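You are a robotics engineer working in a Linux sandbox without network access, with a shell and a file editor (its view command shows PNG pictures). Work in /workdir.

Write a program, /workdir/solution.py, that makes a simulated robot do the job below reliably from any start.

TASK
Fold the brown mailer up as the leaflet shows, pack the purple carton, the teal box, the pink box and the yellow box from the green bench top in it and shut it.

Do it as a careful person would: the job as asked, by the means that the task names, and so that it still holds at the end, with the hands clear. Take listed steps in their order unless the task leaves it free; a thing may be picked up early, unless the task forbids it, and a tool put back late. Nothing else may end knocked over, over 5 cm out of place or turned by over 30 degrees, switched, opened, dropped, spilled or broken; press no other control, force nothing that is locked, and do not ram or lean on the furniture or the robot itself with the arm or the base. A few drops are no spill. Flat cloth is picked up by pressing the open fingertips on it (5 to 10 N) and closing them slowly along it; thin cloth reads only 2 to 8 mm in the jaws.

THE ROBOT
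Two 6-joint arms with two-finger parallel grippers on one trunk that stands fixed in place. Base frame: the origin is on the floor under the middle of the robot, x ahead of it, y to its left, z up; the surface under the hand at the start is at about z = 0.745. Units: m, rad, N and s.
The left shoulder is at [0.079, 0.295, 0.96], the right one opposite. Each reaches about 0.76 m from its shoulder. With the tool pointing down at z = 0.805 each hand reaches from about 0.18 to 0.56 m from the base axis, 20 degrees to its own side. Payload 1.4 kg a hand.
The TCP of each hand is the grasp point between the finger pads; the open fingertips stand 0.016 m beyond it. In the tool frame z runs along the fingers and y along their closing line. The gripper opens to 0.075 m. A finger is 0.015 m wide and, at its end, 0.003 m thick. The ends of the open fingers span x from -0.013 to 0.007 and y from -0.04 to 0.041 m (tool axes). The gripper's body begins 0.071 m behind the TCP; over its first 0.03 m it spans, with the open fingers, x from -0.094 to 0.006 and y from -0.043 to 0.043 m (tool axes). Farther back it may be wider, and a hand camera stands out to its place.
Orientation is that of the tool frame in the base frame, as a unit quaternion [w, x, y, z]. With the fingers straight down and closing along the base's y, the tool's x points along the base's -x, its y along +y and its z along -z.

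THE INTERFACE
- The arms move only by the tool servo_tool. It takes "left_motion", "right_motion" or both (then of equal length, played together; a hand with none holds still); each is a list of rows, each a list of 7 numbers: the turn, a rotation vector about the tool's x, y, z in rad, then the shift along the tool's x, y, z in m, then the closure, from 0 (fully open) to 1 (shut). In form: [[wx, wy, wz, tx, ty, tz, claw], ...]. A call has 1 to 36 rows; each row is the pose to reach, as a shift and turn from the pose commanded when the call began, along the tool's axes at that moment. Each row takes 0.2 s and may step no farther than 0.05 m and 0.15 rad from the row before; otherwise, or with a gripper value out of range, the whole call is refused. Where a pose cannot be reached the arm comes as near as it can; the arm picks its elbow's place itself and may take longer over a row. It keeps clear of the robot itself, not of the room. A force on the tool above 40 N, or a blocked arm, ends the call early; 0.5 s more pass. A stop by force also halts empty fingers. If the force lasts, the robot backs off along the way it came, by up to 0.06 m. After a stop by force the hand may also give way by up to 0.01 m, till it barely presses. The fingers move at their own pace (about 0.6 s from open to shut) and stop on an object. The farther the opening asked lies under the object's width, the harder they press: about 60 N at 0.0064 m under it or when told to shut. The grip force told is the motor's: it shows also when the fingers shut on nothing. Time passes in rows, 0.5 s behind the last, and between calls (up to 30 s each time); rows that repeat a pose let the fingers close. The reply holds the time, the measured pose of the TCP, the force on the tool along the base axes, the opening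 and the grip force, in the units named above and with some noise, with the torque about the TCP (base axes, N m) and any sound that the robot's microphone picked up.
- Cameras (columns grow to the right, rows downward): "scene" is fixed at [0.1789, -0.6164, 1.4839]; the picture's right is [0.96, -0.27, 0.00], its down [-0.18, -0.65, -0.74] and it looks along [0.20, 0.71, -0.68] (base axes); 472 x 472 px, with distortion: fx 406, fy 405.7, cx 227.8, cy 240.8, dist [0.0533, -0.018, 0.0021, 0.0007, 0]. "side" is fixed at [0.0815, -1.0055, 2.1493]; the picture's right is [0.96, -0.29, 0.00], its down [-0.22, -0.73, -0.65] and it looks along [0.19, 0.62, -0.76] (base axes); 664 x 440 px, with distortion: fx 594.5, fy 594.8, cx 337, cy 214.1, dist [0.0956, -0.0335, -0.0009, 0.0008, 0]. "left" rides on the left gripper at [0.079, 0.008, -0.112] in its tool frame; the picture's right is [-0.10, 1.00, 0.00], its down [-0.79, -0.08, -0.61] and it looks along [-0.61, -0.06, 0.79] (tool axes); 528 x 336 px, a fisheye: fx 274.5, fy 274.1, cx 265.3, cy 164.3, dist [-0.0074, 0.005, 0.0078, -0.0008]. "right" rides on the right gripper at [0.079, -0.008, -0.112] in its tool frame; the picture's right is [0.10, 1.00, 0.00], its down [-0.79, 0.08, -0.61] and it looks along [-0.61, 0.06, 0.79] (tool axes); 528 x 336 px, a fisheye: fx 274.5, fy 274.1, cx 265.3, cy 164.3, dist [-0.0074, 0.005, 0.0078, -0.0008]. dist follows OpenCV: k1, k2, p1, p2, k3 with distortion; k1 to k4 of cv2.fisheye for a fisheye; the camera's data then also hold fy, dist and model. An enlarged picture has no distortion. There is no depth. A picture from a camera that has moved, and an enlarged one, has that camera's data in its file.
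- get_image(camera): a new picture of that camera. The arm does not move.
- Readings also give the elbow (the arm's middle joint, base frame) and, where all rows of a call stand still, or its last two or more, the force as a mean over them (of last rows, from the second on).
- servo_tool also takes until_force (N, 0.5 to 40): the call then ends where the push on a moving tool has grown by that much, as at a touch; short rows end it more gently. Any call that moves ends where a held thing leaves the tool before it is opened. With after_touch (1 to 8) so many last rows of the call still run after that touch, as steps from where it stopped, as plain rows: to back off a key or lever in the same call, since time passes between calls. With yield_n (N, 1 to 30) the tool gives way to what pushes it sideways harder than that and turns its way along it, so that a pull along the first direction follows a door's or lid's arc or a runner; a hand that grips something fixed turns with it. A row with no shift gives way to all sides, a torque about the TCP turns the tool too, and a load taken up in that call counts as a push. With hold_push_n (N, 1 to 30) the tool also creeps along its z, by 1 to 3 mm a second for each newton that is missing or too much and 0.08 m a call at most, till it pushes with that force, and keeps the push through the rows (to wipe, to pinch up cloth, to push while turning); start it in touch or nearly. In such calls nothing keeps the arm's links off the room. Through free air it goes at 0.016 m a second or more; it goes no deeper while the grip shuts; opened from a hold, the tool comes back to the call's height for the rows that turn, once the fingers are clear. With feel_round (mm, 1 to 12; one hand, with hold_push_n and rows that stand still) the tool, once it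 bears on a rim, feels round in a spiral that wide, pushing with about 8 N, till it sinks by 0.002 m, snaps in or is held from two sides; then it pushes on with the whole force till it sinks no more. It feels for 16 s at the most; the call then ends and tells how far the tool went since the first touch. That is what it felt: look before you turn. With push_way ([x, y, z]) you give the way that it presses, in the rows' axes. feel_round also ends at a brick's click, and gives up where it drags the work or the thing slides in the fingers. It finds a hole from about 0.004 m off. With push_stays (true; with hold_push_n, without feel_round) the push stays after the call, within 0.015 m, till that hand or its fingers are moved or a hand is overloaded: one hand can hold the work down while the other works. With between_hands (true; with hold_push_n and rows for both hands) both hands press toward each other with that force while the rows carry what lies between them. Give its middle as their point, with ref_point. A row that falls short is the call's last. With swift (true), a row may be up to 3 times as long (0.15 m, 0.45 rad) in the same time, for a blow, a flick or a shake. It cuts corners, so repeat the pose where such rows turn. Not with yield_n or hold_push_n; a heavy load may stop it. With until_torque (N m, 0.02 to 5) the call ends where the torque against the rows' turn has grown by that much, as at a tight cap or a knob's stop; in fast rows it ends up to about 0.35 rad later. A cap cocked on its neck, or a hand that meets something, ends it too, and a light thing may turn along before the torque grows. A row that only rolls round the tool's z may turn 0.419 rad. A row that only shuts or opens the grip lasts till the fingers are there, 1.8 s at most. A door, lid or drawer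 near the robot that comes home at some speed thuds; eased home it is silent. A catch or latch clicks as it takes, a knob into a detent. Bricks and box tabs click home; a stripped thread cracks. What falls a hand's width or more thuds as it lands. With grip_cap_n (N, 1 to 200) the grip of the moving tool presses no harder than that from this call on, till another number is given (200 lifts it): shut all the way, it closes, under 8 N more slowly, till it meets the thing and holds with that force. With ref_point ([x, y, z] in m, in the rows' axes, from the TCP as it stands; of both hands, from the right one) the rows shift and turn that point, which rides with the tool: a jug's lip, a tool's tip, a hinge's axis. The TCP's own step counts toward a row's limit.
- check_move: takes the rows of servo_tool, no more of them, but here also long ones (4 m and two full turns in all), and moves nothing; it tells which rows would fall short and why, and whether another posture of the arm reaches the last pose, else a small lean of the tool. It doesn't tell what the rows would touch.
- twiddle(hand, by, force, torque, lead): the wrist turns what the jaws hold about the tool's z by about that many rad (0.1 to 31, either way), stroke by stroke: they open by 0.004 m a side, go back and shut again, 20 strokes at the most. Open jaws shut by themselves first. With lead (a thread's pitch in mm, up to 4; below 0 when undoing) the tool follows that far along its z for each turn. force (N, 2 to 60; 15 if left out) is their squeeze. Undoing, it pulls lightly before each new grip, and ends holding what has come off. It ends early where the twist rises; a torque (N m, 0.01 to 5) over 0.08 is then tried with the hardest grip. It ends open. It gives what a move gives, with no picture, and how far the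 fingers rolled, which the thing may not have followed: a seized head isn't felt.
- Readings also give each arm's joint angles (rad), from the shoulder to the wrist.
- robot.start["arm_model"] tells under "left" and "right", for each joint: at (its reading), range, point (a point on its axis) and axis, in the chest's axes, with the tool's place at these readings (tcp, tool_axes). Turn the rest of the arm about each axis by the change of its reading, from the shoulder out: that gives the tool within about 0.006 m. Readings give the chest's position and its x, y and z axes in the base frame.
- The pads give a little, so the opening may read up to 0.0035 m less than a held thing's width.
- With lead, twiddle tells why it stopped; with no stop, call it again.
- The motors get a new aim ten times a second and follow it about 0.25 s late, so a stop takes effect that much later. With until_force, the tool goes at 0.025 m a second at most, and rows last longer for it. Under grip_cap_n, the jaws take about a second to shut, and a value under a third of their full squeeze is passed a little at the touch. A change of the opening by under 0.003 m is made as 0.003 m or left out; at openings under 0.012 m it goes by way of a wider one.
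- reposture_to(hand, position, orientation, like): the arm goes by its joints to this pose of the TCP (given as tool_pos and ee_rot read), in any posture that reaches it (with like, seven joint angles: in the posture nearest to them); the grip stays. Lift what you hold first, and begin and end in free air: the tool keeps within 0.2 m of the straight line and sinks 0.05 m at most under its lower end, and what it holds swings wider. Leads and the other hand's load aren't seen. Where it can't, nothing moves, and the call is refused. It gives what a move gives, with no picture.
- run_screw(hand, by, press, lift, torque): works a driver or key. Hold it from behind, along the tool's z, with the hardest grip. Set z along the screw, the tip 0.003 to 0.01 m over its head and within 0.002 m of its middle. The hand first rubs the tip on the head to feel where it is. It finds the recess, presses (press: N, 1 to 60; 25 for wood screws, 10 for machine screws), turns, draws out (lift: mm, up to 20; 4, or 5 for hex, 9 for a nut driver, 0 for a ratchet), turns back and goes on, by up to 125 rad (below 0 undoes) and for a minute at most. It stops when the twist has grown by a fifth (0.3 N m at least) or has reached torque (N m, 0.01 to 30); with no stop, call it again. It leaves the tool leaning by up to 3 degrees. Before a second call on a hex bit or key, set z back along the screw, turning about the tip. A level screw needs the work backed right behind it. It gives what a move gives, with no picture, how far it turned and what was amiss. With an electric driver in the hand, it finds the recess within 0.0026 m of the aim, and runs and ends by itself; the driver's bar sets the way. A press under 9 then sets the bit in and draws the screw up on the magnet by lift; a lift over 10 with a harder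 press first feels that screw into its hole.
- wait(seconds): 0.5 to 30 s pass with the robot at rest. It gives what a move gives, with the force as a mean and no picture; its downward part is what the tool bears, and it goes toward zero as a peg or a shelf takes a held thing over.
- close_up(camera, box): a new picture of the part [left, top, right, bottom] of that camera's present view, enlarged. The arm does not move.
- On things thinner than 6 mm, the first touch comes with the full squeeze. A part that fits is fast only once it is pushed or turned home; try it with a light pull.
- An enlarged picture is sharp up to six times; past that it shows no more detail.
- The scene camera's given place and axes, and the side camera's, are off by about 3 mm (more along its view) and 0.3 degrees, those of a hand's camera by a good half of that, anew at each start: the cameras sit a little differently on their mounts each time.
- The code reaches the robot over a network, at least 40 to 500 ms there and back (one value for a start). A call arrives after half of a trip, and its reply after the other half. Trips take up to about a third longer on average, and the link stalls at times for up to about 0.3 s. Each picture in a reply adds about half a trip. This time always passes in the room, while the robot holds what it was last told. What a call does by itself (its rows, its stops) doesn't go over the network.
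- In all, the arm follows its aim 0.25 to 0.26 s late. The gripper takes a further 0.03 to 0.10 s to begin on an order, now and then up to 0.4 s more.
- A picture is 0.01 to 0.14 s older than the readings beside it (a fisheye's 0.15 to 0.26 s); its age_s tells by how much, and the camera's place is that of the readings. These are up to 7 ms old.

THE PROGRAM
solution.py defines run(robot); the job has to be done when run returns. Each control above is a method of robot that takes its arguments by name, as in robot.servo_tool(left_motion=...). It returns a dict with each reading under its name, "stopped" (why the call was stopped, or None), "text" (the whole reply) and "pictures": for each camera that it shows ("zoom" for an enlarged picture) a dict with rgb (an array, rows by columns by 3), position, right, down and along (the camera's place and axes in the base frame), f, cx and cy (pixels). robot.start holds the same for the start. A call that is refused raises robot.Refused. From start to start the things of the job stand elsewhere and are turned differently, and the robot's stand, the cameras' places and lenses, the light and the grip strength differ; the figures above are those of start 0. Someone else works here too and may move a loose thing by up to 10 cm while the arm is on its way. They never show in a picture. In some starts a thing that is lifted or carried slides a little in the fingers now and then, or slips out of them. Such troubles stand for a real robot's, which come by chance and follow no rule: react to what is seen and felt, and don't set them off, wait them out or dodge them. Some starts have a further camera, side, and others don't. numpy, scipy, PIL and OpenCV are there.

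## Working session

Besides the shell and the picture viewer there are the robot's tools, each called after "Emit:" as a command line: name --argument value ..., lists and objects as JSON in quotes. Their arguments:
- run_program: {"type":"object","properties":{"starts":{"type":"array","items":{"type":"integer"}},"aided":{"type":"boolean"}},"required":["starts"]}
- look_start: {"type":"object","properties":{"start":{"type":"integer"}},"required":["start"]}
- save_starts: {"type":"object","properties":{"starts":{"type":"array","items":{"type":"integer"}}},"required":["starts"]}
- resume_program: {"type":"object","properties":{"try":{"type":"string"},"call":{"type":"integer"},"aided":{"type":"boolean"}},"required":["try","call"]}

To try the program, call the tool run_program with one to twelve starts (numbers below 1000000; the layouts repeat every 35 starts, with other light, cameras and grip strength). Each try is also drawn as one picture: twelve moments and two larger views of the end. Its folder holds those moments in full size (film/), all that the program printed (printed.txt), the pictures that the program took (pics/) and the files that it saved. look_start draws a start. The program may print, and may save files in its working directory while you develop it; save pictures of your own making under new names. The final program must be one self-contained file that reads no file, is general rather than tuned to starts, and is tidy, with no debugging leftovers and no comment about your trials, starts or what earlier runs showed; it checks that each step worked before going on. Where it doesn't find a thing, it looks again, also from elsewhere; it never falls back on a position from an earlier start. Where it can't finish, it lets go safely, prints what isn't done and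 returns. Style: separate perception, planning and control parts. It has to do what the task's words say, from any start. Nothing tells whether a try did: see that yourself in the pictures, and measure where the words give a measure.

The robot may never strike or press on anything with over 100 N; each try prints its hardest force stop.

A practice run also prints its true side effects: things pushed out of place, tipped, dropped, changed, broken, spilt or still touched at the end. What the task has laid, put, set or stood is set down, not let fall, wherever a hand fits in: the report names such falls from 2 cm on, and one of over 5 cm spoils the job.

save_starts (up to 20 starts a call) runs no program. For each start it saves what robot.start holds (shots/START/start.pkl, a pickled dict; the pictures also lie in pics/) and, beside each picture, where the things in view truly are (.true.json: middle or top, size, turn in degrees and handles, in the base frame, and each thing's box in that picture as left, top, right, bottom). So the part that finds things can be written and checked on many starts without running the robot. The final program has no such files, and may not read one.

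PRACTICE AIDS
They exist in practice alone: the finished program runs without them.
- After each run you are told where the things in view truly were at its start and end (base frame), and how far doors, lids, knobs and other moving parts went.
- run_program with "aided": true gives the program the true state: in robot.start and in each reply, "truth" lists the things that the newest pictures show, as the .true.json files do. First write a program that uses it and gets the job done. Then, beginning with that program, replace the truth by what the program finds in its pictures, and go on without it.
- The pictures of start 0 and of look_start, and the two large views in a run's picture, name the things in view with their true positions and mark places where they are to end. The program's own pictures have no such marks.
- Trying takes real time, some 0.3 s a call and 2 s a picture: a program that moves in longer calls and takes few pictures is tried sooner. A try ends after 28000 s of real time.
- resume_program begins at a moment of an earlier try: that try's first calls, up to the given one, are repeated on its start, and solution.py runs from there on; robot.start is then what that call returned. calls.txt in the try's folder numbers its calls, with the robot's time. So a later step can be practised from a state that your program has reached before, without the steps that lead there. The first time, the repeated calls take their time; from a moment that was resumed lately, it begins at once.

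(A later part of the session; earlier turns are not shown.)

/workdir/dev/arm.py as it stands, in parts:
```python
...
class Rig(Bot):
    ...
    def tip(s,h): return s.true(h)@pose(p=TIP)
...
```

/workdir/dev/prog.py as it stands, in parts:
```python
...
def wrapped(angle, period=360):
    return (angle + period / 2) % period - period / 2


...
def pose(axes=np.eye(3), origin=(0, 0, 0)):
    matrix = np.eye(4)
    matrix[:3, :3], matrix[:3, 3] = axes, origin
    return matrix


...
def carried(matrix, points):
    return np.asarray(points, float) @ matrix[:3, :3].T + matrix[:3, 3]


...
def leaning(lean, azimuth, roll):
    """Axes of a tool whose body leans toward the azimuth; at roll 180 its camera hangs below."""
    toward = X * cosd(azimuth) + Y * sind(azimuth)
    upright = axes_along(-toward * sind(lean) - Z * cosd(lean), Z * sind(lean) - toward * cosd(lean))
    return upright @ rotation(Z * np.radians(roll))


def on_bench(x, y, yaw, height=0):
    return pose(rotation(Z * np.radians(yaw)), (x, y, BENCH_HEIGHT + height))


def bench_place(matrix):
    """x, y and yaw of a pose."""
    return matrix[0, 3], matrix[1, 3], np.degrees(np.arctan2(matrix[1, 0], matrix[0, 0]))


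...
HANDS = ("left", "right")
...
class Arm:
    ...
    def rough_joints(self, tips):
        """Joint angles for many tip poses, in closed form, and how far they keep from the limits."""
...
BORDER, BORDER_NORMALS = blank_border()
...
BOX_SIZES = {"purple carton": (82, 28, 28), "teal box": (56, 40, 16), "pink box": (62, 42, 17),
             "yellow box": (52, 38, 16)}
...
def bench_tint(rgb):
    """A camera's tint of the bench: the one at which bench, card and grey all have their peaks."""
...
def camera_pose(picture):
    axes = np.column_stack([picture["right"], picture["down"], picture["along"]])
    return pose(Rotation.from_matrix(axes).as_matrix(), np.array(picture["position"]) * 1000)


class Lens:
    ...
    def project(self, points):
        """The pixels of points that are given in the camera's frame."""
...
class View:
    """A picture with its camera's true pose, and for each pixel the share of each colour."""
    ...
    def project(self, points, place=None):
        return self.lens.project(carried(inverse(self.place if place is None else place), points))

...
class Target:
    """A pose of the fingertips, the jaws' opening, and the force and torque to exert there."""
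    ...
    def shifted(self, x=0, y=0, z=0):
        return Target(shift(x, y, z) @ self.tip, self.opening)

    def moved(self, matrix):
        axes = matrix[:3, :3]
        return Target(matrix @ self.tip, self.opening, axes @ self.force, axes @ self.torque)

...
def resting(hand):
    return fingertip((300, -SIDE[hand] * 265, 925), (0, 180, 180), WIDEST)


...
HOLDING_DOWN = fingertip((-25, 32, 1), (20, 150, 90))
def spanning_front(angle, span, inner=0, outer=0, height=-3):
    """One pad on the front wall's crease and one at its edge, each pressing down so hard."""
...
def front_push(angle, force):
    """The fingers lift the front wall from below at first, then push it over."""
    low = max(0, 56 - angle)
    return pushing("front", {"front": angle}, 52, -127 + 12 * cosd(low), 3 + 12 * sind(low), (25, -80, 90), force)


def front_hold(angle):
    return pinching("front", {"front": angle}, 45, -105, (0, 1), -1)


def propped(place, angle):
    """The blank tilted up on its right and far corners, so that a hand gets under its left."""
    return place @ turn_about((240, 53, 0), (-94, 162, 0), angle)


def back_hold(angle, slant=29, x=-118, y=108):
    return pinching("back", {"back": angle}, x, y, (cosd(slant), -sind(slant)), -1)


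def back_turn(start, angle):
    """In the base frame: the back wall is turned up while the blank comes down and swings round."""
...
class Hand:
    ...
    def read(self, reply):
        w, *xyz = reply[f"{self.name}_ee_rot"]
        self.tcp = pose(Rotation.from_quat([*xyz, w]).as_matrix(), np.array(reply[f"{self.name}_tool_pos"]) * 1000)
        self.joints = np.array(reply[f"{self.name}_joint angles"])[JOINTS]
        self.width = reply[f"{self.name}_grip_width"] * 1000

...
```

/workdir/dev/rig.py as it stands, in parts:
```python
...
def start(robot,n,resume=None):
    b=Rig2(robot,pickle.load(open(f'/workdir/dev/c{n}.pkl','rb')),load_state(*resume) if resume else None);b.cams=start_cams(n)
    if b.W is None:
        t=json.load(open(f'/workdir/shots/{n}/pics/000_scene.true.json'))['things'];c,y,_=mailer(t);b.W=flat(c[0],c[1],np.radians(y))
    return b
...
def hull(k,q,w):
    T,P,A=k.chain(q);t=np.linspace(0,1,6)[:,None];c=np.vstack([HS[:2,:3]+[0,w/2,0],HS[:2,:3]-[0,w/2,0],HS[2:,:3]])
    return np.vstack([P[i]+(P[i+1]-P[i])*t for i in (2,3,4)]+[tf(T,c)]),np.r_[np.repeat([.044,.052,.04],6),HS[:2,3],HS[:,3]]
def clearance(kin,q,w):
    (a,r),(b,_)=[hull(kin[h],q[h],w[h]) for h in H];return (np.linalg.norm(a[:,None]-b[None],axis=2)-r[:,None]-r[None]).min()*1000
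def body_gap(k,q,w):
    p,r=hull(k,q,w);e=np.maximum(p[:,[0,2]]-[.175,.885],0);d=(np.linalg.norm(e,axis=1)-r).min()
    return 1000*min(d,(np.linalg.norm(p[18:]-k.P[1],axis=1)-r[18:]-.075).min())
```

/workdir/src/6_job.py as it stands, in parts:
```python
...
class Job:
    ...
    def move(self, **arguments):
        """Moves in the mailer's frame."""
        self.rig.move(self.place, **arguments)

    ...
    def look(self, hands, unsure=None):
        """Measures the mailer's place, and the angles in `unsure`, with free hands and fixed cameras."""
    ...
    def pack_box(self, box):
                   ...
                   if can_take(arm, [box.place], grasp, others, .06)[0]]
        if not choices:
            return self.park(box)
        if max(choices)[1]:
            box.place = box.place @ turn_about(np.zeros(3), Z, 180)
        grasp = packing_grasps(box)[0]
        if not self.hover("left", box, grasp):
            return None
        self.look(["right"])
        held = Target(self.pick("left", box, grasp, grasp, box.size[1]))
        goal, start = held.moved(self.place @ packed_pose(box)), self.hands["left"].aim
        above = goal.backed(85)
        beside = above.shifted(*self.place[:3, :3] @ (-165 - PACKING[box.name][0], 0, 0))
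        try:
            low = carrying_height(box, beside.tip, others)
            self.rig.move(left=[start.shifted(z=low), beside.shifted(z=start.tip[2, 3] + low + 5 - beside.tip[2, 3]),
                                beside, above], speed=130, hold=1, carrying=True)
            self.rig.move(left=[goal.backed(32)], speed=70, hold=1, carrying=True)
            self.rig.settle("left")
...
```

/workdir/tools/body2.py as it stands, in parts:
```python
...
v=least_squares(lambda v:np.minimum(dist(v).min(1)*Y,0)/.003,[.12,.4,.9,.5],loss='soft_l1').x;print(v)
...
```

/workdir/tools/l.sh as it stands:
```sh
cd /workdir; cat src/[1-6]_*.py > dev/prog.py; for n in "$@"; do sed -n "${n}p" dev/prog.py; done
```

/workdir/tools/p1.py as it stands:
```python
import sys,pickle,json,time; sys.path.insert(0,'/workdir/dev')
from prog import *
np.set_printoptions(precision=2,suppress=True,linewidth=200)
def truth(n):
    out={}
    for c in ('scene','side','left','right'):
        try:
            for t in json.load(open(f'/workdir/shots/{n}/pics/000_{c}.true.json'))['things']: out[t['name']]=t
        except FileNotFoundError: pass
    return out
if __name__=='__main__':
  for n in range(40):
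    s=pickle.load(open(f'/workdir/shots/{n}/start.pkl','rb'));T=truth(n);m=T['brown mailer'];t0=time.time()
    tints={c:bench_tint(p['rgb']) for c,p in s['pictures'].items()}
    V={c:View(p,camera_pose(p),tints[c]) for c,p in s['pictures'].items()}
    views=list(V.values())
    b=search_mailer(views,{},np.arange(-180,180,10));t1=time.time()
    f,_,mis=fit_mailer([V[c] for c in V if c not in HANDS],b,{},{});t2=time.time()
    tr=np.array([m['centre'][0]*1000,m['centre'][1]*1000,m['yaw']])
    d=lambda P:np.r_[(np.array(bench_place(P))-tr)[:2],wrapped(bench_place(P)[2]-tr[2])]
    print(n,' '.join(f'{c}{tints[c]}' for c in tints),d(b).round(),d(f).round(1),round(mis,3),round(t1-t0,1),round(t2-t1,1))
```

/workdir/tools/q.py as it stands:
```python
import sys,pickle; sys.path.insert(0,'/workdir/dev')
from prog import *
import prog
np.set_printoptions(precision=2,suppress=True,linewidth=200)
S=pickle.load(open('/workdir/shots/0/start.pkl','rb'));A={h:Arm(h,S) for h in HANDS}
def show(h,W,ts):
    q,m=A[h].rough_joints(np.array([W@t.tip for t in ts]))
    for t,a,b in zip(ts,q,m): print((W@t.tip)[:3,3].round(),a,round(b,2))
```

```bash
cd /workdir; python3 - <<'E'
s=open('src/6_job.py').read()
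s=s.replace("""        self.look(["right"])
        held = Target""","""        self.look(["right"])
        self.rig.move(right=[resting("right")], speed=220)
        held = Target""")
open('src/6_job.py','w').write(s)
E
sh tools/l.sh; export OMP_NUM_THREADS=1; time python3 -u tools/dry2.py | uniq | cut -c1-250
```

```text
0 [48, 106, 156, 60, 107, 86, 117, 109] 269 [185. 680. 630.] plyltrtlprplplpltlyl 
1 [49, 107, 92, 60, 107, 86, 117, 109] 244 [180. 670. 635.] ylpltrtlprplplpltlyl 
2 [49, 108, 118, 60, 107, 86, 118, 109] 254 [235. 740. 550.] ylplprpltrtlplpltlyl 
3 [49, 108, 118, 60, 107, 86, 117, 109] 254 [180. 700. 655.] plyltrtlprplplpltlyl 
Trying again: reach hover:1425/transfer:1462 side -1 tip [379.  24. 854.] z [-0.2  -0.05 -0.98] q [ 0.72  0.66  1.36  1.24  1.4  -2.19] m -0.13.
4 [48, 105, 105, 60, 107, 86, 118, 109] 249 [185. 675. 650.] ylplprpltrtlplpltlyl 
5 [48] 65 [165. 630. 545.] ylplprplplplpl clear the boxes out of the way: the purple carton could not be moved
Trying again: reach hover:1425/transfer:1462 side -1 tip [379.  24. 854.] z [-0.2  -0.05 -0.98] q [ 0.72  0.66  1.37  1.24  1.4  -2.19] m -0.13.
6 [49, 110, 105, 60, 107, 86, 118, 109] 249 [190. 675. 635.] plylprpltrtlplpltlyl 
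7 [49] 79 [295. 785. 565.] ylpltrtlprplplplpl clear the boxes out of the way: the purple carton could not be moved
8 [49, 110, 105, 60, 107, 86, 118, 109] 249 [240. 730. 645.] plylprpltrtlplpltlyl 
9 [50] 81 [286. 785. 472.] plylprpltrtltltltltl clear the boxes out of the way: the teal box could not be moved
10 [48, 108, 106, 60, 107, 86, 118, 109] 249 [240. 740. 545.] ylplprpltrtlplpltlyl 
11 [49, 110, 105, 60, 107, 86, 117, 109] 249 [225. 730. 730.] ylplprpltrtlplpltlyl 
12 [49] 81 [290. 785. 550.] ylplprpltrtltltltltl clear the boxes out of the way: the teal box could not be moved
13 [49, 111, 106, 60, 107, 86, 118, 109] 249 [185. 685. 570.] ylplprpltrtlplpltlyl 
14 [49] 81 [285. 780. 550.] ylplprpltrtltltltltl clear the boxes out of the way: the teal box could not be moved
15 [49] 81 [290. 790. 550.] ylplprpltrtltltltltl clear the boxes out of the way: the teal box could not be moved
16 [49, 110, 106, 59, 107, 86, 118, 109] 249 [130. 635. 645.] ylplprpltrtlplpltlyl 
17 [49, 111, 92, 60, 107, 86, 118, 109] 244 [290. 780. 645.] ylplprpltrtlplpltlyl 
18 [48, 107, 106, 60, 107, 86, 117, 109] 249 [175. 870. 505.] ylplprpltrtlplpltlyl 
19 [48] 44 [285. 785. 515.] ylpltrtl clear the boxes out of the way: the purple carton could not be moved
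20 [50, 109, 106, 60, 107, 86, 117, 109] 249 [285. 775. 700.] ylplprpltrtlplpltlyl 
21 [49, 107, 107, 59, 107, 86, 112, 109] 249 [140. 640. 355.] plylprpltrtlplpltlyl 
22 [49] 81 [290. 785. 510.] ylplprpltrtltltltltl clear the boxes out of the way: the teal box could not be moved
23 [49, 107, 104, 59, 107, 86, 118, 109] 249 [135. 625. 590.] plylprpltrtlplpltlyl 
24 [50, 111, 106, 60, 107, 86, 118, 109] 249 [290. 780. 590.] plylprpltrtlplpltlyl 
Trying again: reach hover:1425/transfer:1462 side -1 tip [379.  24. 854.] z [-0.2  -0.05 -0.98] q [ 0.72  0.66  1.37  1.24  1.4  -2.19] m -0.13.
25 [49, 111, 133, 59, 107, 86, 118, 109] 259 [140. 615. 650.] plyltrtlprplplpltlyl 
26 [48] 79 [150. 630. 560.] ylpltrtlprplplplpl clear the boxes out of the way: the purple carton could not be moved
27 [48] 81 [165. 630. 595.] ylpltrtlprplplplplpl clear the boxes out of the way: the purple carton could not be moved
28 [49, 110, 92, 60, 107, 86, 118, 109] 244 [240. 735. 640.] plylprpltrtlplpltlyl 
29 [49, 109, 93, 60, 107, 86, 117, 109] 244 [280. 785. 650.] ylplprpltrtlplpltlyl 
30 [49, 111, 92, 60, 107, 86, 118, 109] 244 [190. 680. 645.] ylplprpltrtlplpltlyl 
31 [49, 108, 106, 60, 107, 86, 117, 109] 249 [235. 725. 640.] ylplprpltrtlplpltlyl 
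32 [49, 109, 118, 59, 107, 86, 118, 109] 254 [140. 640. 585.] plylprpltrtlplpltlyl 
33 [49, 109, 106, 60, 107, 86, 118, 109] 249 [185. 675. 645.] ylplprpltrtlplpltlyl 
34 [49, 106, 118, 60, 107, 86, 117, 109] 254 [190. 870. 550.] plylprpltrtlplpltlyl 
('body left', 'transfer:1467/park:1486') 8 [(-16.0, 27), (-11.79, 6), (-11.31, 0), (-10.67, 13)]
('body right', 'pick:1436/transfer:1463') 9 [(-15.98, 27), (-15.0, 0), (-13.67, 33), (-10.65, 32)]
('body right', 'pick:1438/transfer:1463') 8 [(-15.0, 0), (-11.4, 27), (-10.65, 32), (-9.04, 33)]
('body right', 'transfer:1467/park:1489') 2 [(-0.82, 27), (-0.29, 0)]
('low left', 'turn_back_wall:1608/attempt:1587') 25 [(-10.62, 33), (-10.61, 1), (-10.61, 2), (-10.61, 4)]
('low left', 'turn_back_wall:1611/attempt:1587') 25 [(-5.5, 4), (-5.49, 1), (-5.49, 2), (-5.49, 8)]
('body left', 'pick:1436/pack_box:1729') 25 [(-16.0, 0), (-16.0, 1), (-16.0, 2), (-16.0, 3)]
('body left', 'pick:1438/pack_box:1729') 9 [(-9.32, 16), (-9.32, 30), (-9.32, 31), (-9.31, 13)]
('body left', 'pack_box:1735/pack:1713') 20 [(-9.09, 18), (-8.79, 33), (-8.77, 11), (-8.74, 1)]
('body left', 'set_down:1448/transfer:1469') 2 [(-7.93, 1), (-7.85, 25)]
('body left', 'set_down:1453/transfer:1469') 6 [(-10.34, 18), (-10.29, 11), (-10.29, 33), (-10.03, 10)]
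('body right', 'push_front_wall:1572/attempt:1534') 7 [(-21.34, 25), (-15.75, 23), (-14.68, 16), (-14.38, 32)]
('body right', 'push_front_wall:1573/attempt:1534') 7 [(-29.95, 25), (-21.85, 23), (-20.38, 16), (-19.96, 32)]
('body left', 'pick:1436/transfer:1463') 6 [(-16.0, 4), (-16.0, 27), (-16.0, 34), (-14.52, 23)]
('body left', 'pick:1438/transfer:1463') 6 [(-16.0, 4), (-14.52, 23), (-14.0, 27), (-13.68, 34)]
('body left', 'hover:1425/pack_box:1725') 10 [(-2.46, 18), (-0.95, 16), (-0.95, 30), (-0.95, 33)]
('body right', 'set_down:1453/transfer:1469') 3 [(-16.0, 14), (-8.79, 20), (-0.16, 15)]
('body right', 'push_over:1324/push_front_wall:1575') 5 [(-16.73, 25), (-14.0, 16), (-14.0, 21), (-14.0, 23)]
('body right', 'park:1484/clear_bench:1500') 1 [(-0.59, 20)]
('body right', 'stroke:1516/slide_blank:1524') 2 [(-2.69, 32), (-2.39, 21)]
('body right', 'stroke:1518/slide_blank:1524') 2 [(-2.69, 32), (-2.39, 21)]
('body left', 'stroke:1518/slide_blank:1524') 3 [(-16.0, 25), (-16.0, 32), (-9.21, 23)]
('body left', 'stroke:1519/slide_blank:1524') 3 [(-16.0, 25), (-11.82, 32), (-2.52, 23)]
('body left', 'hover:1425/transfer:1462') 1 [(-16.0, 27)]
('body right', 'hover:1425/transfer:1462') 1 [(-8.88, 27)]
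real	1m48.858s
user	3m27.248s
sys	0m0.760s
```

```bash
cd /workdir; head -c 1500 tools/body2.py; python3 - <<'E'
import sys; sys.path.insert(0,'tools')
from p1 import *
for n in range(35):
    T=truth(n);m=T['brown mailer'];P=on_bench(m['centre'][0]*1000,m['centre'][1]*1000,m['yaw']);B=carried(P,BORDER)
    print(n,np.round(bench_place(P)),'ymax',B[:,1].max().round(),' '.join(f"{k[0]}({T[k]['centre'][0]*1000:.0f},{T[k]['centre'][1]*1000:.0f},{wrapped(T[k]['yaw']+90,180):.0f})" for k in BOX_SIZES if k in T))
ims=[]
for n,c in ((15,'side'),(24,'side'),(6,'scene')):
    p=pickle.load(open(f'shots/{n}/start.pkl','rb'))['pictures'][c];v=View(p,camera_pose(p),bench_tint(p['rgb']))
    im=cv2.resize(np.uint8(255*(v.rgb/255.)**.6),None,fx=1.4,fy=1.4)[:616]
    for z in (890,860):
        q=v.project(np.array([[160,-420,z],[160,420,z],[-100,420,z],[-100,-420,z]],float))*1.4
        cv2.polylines(im,[np.int32(q)],True,(255,0,0) if z==890 else (0,255,0),1)
    ims.append(im)
cv2.imwrite('v/a.png',np.hstack(ims)[...,::-1])
E
```

```text
import sys; sys.path.insert(0,'/workdir/dev')
from rig import *
model=pickle.load(open('shots/0/start.pkl','rb'))['arm_model'];K={h:Kin(model[h]) for h in H}
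S=pickle.load(open('/tmp/body.pkl','rb'));A=[];Y=[]
for h,qq,g,why in S:
    if len(qq)<2: continue
    for q,y in(((qq[-1],-1),(qq[-2],1)) if 'body' in why else ((qq[-1],1),) if why=='ok' else ((qq[-2],1),)):
        p,r=hull(K[h],q,.075*(1-g));A.append(p);Y.append(y)
A=np.array(A);Y=np.array(Y)
def dist(v):
    lo=np.array([-.5,-v[1],v[3]]);hi=np.array([v[0],v[1],v[2]]);e=np.maximum(lo-A,A-hi)
    return np.linalg.norm(np.maximum(e,0),axis=2)+np.minimum(e.max(2),0)-r
v=least_squares(lambda v:np.minimum(dist(v).min(1)*Y,0)/.003,[.12,.4,.9,.5],loss='soft_l1').x;print(v)
D=dist(v);d=D.min(1)*1000
print(np.percentile(d[Y<0],[1,10,50,90,97,99,100]),np.percentile(d[Y>0],[0,1,10,50]))
for i in np.where(Y<0)[0][:60]: j=D[i].argmin();print(j,np.round(A[i,j]*1000),round(d[i]),end=' | ')
0 [436. 137. 158.] ymax 298.0 p(554,-167,-56) t(269,-225,2) p(279,354,48) y(543,309,1)
1 [339.  56. -81.] ymax 301.0 p(510,-233,-88) t(408,-240,88) p(496,334,-11) y(388,398,25)
2 [ 450.   15. -126.] ymax 239.0 p(369,-334,27) t(542,-313,61) p(561,277,-15) y(357,287,-12)
3 [ 394.   23. -117.] ymax 259.0 p(569,-240,82) t(413,-210,42) p(443,436,41) y(601,157,-71)
4 [328.  29. -97.] ymax 274.0 p(278,-267,-4) t(532,-239,-13) p(327,354,-26) y(242,301,6)
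5 [ 291.   12. -113.] ymax 252.0 p(362,-329,-46) t(573,-225,-10) p(333,366,60) y(245,299,19)
6 [ 369.   18. -101.] ymax 263.0 p(338,-304,-73) t(466,-234,71) p(258,324,-68) y(547,232,15)
7 [ 436.   59. -104.] ymax 304.0 p(679,-209,-34) t(552,-230,-44) p(373,380,-9) y(361,295,77)
8 [378. 107. -95.] ymax 352.0 p(391,-239,-78) t(631,-172,-60) p(364,400,80) y(619,284,23)
9 [ 444. -113. -103.] ymax 132.0 p(503,-398,40) t(624,-368,69) p(431,310,-74) y(422,194,-83)
10 [375. -67. -76.] ymax 178.0 p(349,-347,6) t(545,-215,35) p(679,334,18) y(427,310,-52)
11 [ 421.  134. -107.] ymax 378.0 p(555,-120,10) t(658,-122,-57) p(668,313,-57) y(394,433,71)
12 [435.   3. -92.] ymax 247.0 p(360,-319,81) t(658,-287,-74) p(552,290,73) y(430,320,-19)
13 [358.  12. -88.] ymax 256.0 p(248,-214,-77) t(576,-260,28) p(549,268,84) y(283,400,37)
14 [421. -35. -95.] ymax 210.0 p(645,-241,-14) t(679,-337,23) p(689,142,9) y(687,260,85)
15 [439. -38. -71.] ymax 205.0 p(456,-337,39) t(633,-226,57) p(568,259,89) y(545,339,20)
16 [320. 119. -87.] ymax 363.0 p(361,-211,73) t(437,-138,-90) p(456,396,-87) y(358,476,-26)
17 [445.  61. -72.] ymax 304.0 p(370,-150,-46) t(633,-110,-61) p(641,344,-81) y(556,439,71)
18 [ 358.  -69. -100.] ymax 176.0 p(299,-351,-27) t(422,-329,-23) p(657,113,14) y(346,302,-3)
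19 [434. -46. -60.] ymax 187.0 p(734,-324,-66) t(646,-239,-8) p(555,272,57) y(373,295,-68)
20 [465. 114. -84.] ymax 359.0 p(407,-202,-14) t(658,-95,-46) p(584,352,72) y(467,416,-66)
21 [ 319. -107.  -91.] ymax 136.0 p(205,-401,-41) t(469,-407,-28) p(418,184,77) y(531,131,24)
22 [437. -48. -65.] ymax 191.0 p(385,-328,-26) t(534,-378,80) p(537,318,-32) y(455,258,0)
23 [318.  58. -88.] ymax 302.0 p(292,-268,60) t(536,-151,-33) p(264,420,-20) y(518,377,85)
24 [458.  -6. -87.] ymax 238.0 p(341,-218,8) t(630,-205,61) p(526,390,89) y(625,235,18)
25 [ 355.  199. -163.] ymax 353.0 p(537,-166,70) t(204,-155,53) p(234,367,74) y(338,476,-15)
26 [321.  26. -58.] ymax 263.0 p(321,-258,0) t(219,-186,43) p(430,397,37) y(326,257,-5)
27 [297.  10. -70.] ymax 252.0 p(510,-165,2) t(217,-268,86) p(465,276,-34) y(206,331,86)
28 [412.  19. -72.] ymax 262.0 p(340,-229,-31) t(590,-247,15) p(387,347,87) y(611,385,11)
29 [448.  81. -77.] ymax 326.0 p(477,-217,48) t(634,-151,-89) p(549,468,60) y(536,300,-2)
30 [377. 115. -79.] ymax 360.0 p(594,-244,8) t(569,-64,-28) p(495,364,76) y(338,449,58)
31 [396. 115. -91.] ymax 358.0 p(287,-169,-55) t(411,-182,-60) p(576,311,-1) y(445,419,-24)
32 [ 300.   50. -126.] ymax 274.0 p(238,-206,32) t(340,-226,21) p(296,370,72) y(395,344,-54)
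33 [ 377.   38. -110.] ymax 280.0 p(289,-231,-24) t(409,-227,87) p(605,209,-87) y(418,502,4)
34 [ 317.   90. -112.] ymax 331.0 p(331,-196,-1) t(482,-276,-72) p(262,336,-45) y(496,347,-45)
```

View /workdir/v/a.png

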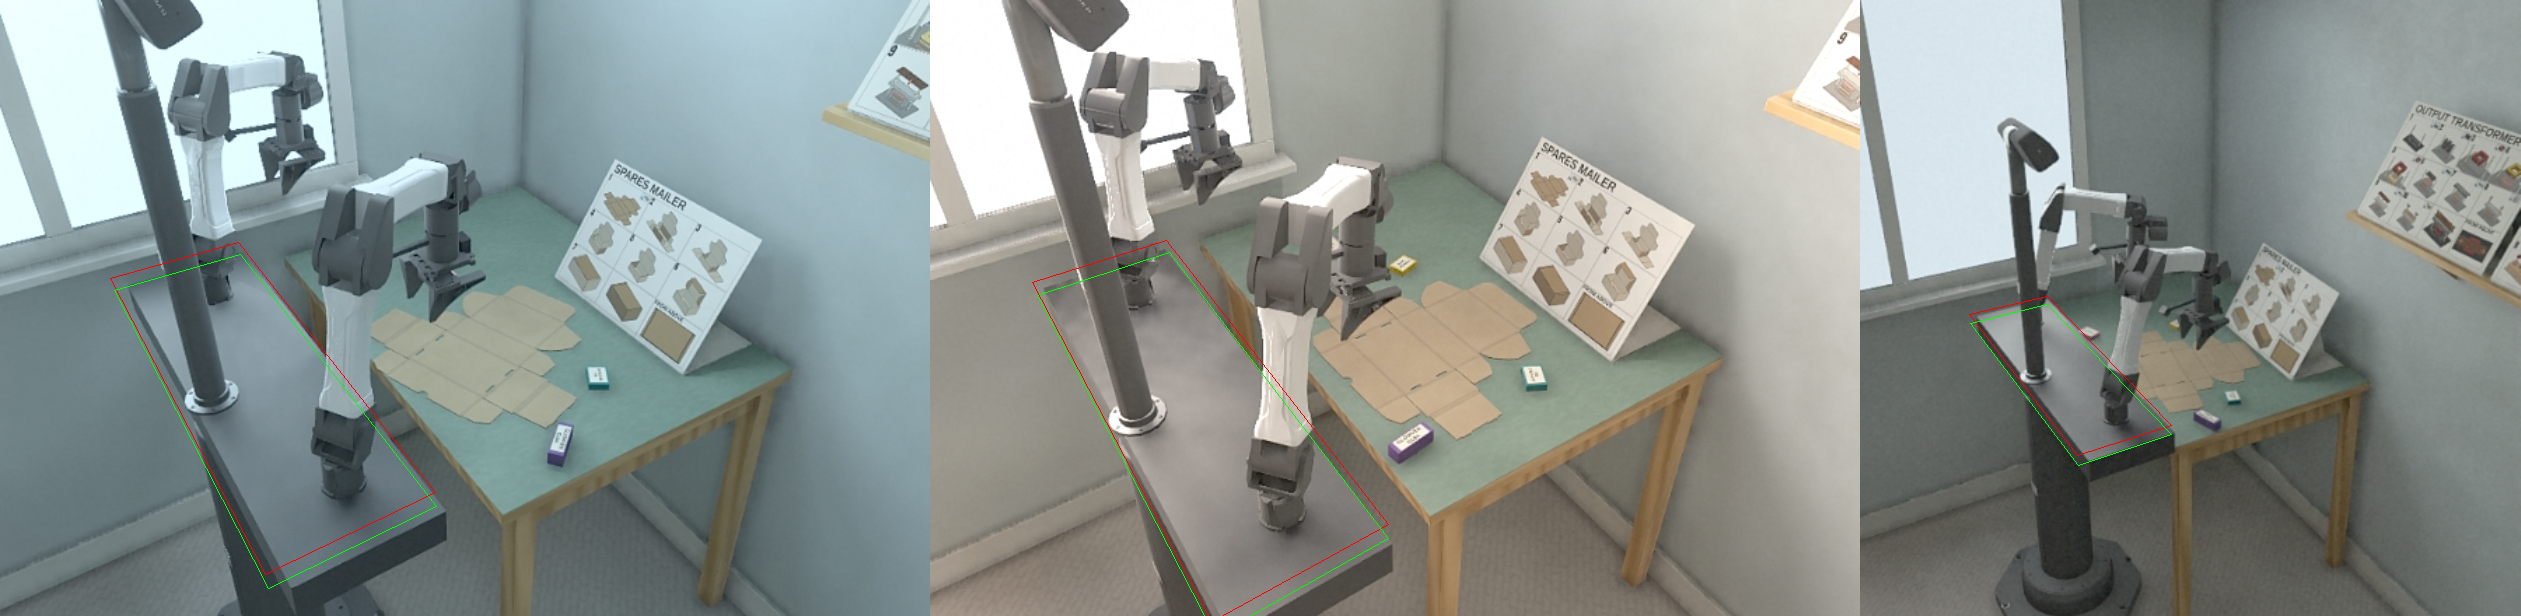

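```bash
cd /workdir; python3 - <<'E'
import sys; sys.path.insert(0,'tools')
from p1 import *
V=[]
for n,c in ((15,'side'),(24,'side'),(6,'scene')):
    p=pickle.load(open(f'shots/{n}/start.pkl','rb'))['pictures'][c];V.append(View(p,camera_pose(p),(0,0)))
for px in ([(445,513),(462,546),(315,432)],[(445,540),(462,571),(314,455)]):
    r=least_squares(lambda P:np.concatenate([v.project(P)*1.4-q for v,q in zip(V,px)]),[150,-450,880.]);print(r.x,r.fun)
E
cat tools/body.py | head -30; python3 tools/body2.py 2>&1 | head -c 1500
```

```text
[ 150.19 -452.74  886.76] [-3.42 -1.72  3.73  0.7  -1.02  1.66]
[ 159.75 -434.84  801.83] [-2.93 -0.86  2.78  0.28 -0.06  0.92]
import sys; sys.path.insert(0,'/workdir/dev')
from rig import *
import re
model=pickle.load(open('shots/0/start.pkl','rb'))['arm_model'];K={h:Kin(model[h]) for h in H}
d,pq=pickle.load(open('runs/023_start13/probe.pkl','rb'))
import collections
S=[]
for P,g,txt in d:
    for h in P:
        m=re.search(h+r' hand would fall short: [^(]*\(row (\d+): ([^;]*);',txt)
        k=int(m.group(1))-1 if m else 36;why=m.group(2) if m else 'ok'
        q=pq[h];qq=[]
        for i in range(min(k+1,36)): q,e=K[h].ik(P[h][i],q,60);qq.append(q)
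        S.append((h,qq,g[H.index(h)],why))
print(collections.Counter(s[3] for s in S))
pickle.dump(S,open('/tmp/body.pkl','wb'))
[0.1566 0.4    0.8703 0.5   ]
[-28.7193 -21.1911   0.2734  21.6101  42.2773  46.8358  47.3317] [-28.504  -15.0034  23.9898 138.6988]
18 [ 166. -297.  847.] 0 | 27 [101. 247. 890.] 4 | 18 [ 187. -296.  870.] 22 | 22 [168.  95. 879.] -2 | 11 [198.  11. 875.] -10 | 27 [ 175. -221.  849.] 3 | 27 [155. 233. 865.] -18 | 11 [202. -68. 875.] -6 | 27 [147. 254. 865.] -21 | 18 [ 120. -133.  879.] -1 | 18 [165. 238. 860.] -1 | 21 [ 154. -160.  846.] -19 | 20 [207. 228. 847.] 41 | 25 [ 159. -199.  870.] -12 | 27 [177. 197. 790.] 5 | 19 [ 161. -270.  795.] -12 | 27 [ 56. 132. 891.] 5 | 21 [155. 188. 844.] -18 | 19 [ 191. -274.  882.] 20 | 19 [176. 143. 858.] 4 | 27 [ 172. -334.  834.] 0 | 18 [149. 207. 789.] -17 | 27 [ 177. -241.  839.] 4 | 27 [174. 338. 807.] 2 | 18 [ 161. -191.  884.] 5 | 20 [172. 179. 851.] 6 | 26 [ 174. -238.  857.] 3 | 20 [142. 217. 789.] -23 | 18 [ 167. -206.  884.] 8 | 18 [152. 310. 822.] -14 | 19 [ 173. -209.  872.] 0 | 19 [181. 111. 873.] 8 | 18 [ 167. -190.  859.] 1 | 18 [212. 288. 855.] 47 | 27 [ 122. -321.  929.] 43 | 23 [166. 350. 847.] -5 | 18 [ 147. -262.  878.] -2 | 26 [159. 170. 876.] -8 | 25 [165. 299. 880.] -1 | 19 [168. 203. 866.] -4 | 18 [ 212. -239.  878.] 47 | 19 [151. 149. 863.] -22 | 27 [  83. -342.  910.] 24 | 18 [ 166. -260.  835.] 0 | 26 [164. 216. 884.] 1 | 27 [ 179. -257.  813.] 6 | 18 [133. 258. 852.] -27 | 21 [158.  87. 865.] -14 | 21 [ 147. -224.  871.] -16 | 20 [167. 145. 789.] 1 | 18 [ 158. -116.  775.] -7 | 27 [174. 242. 835.] 2 | 27 [1
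```

```bash
cd /workdir; cat >> tools/q.py <<'E'
import rig as OLD
from arm import Kin
KIN={h:Kin(S['arm_model'][h]) for h in HANDS}
def stats(h,ts,W=np.eye(4)):
    q,m=A[h].rough_joints(np.array([W@t.tip for t in ts]))
    body=min(OLD.body_gap(KIN[h],a,(t.opening or 0)/1000) for a,t in zip(q,ts))
    low=min(((lambda p,r:((p[:,2]-r)*1000-745)[np.r_[0:18,23:len(p)]].min())(*OLD.hull(KIN[h],a,0))) for a in q)
    return f'm {m.min():.2f}@{m.argmin()} body {body:.0f} low {low:.0f}'
def arms(L,R,W=np.eye(4)):
    q={h:A[h].rough_joints(np.array([W@t.tip for t in ts]))[0] for h,ts in (('left',L),('right',R))}
    n=max(len(L),len(R))
    return round(min(OLD.clearance(KIN,{h:q[h][min(i,len(q[h])-1)] for h in HANDS},{'left':(L[min(i,len(L)-1)].opening or 0)/1000,'right':(R[min(i,len(R)-1)].opening or 0)/1000}) for i in range(n)))
E
python3 - <<'E'
import sys; sys.path.insert(0,'tools')
from q import *
for x,yaw in ((400,-48),(345,-48),(385,-36),(375,-40),(400,-36)):
    W=on_bench(x,40,yaw);print(x,yaw,'extent',carried(W,BORDER)[:,0].max().round())
    for az in (-80,-95,-105):
        P=[Target(pose(leaning(25,az,90),front_push(a,0).tip[:3,3]),0) for a in (12,40,75,110,143)];P+=[P[0].shifted(0,-21,85),P[0].shifted(0,-21,0)]
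        print('  push',az,stats('right',P,W),'arms',arms([HOLDING_DOWN],P,W))
    print('  pop',stats('left',[spanning_front(0,75),spanning_front(33,68)],W),'hold',stats('left',[HOLDING_DOWN],W))
    print('  prop',stats('right',[front_hold(83).moved(W),front_hold(78).moved(propped(W,24))]),'ear',stats('left',[back_hold(0,20,-185,95),back_hold(0)],propped(W,24)),'arms',arms([back_hold(0)],[front_hold(78)],propped(W,24)),'turn',stats('left',[back_turn(W,a) for a in range(0,139,10)]))
E
```

```text
400 -48 extent 672.0
  push -80 m 0.34@4 body 31 low 64 arms 51
  push -95 m 0.54@6 body 34 low 64 arms 43
  push -105 m 0.60@6 body 39 low 64 arms 35
  pop m 0.59@1 body 101 low 70 hold m 1.11@0 body 120 low 63
  prop m 0.22@1 body 103 low 122 ear m 0.18@1 body 89 low 60 arms 216 turn m 0.18@0 body 88 low 10
345 -48 extent 617.0
  push -80 m 0.34@6 body -14 low 64 arms 51
  push -95 m 0.41@6 body -15 low 64 arms 43
  push -105 m 0.47@6 body -15 low 64 arms 35
  pop m 0.86@1 body 46 low 70 hold m 1.01@0 body 65 low 64
  prop m 0.37@1 body 48 low 122 ear m 0.18@1 body 35 low 60 arms 216 turn m 0.18@0 body 82 low 10
385 -36 extent 628.0
  push -80 m 0.01@5 body 49 low 64 arms 51
  push -95 m 0.34@5 body 45 low 64 arms 43
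  push -105 m 0.54@6 body 47 low 64 arms 35
  pop m 0.62@0 body 95 low 70 hold m 1.06@0 body 94 low 64
  prop m 0.10@1 body 99 low 122 ear m 0.21@1 body 22 low 60 arms 216 turn m 0.21@0 body 72 low 10
375 -40 extent 625.0
  push -80 m 0.16@5 body 27 low 64 arms 51
  push -95 m 0.47@6 body 25 low 64 arms 43
  push -105 m 0.51@6 body 29 low 64 arms 35
  pop m 0.74@0 body 82 low 70 hold m 1.05@0 body 87 low 64
  prop m 0.19@1 body 85 low 122 ear m 0.19@1 body 28 low 60 arms 216 turn m 0.19@0 body 78 low 10
400 -36 extent 643.0
  push -80 m -0.02@5 body 64 low 64 arms 51
  push -95 m 0.31@5 body 60 low 64 arms 43
  push -105 m 0.51@5 body 62 low 64 arms 35
  pop m 0.53@0 body 110 low 70 hold m 1.13@0 body 109 low 64
  prop m 0.03@1 body 114 low 122 ear m 0.22@1 body 37 low 60 arms 216 turn m 0.22@0 body 86 low 10
```

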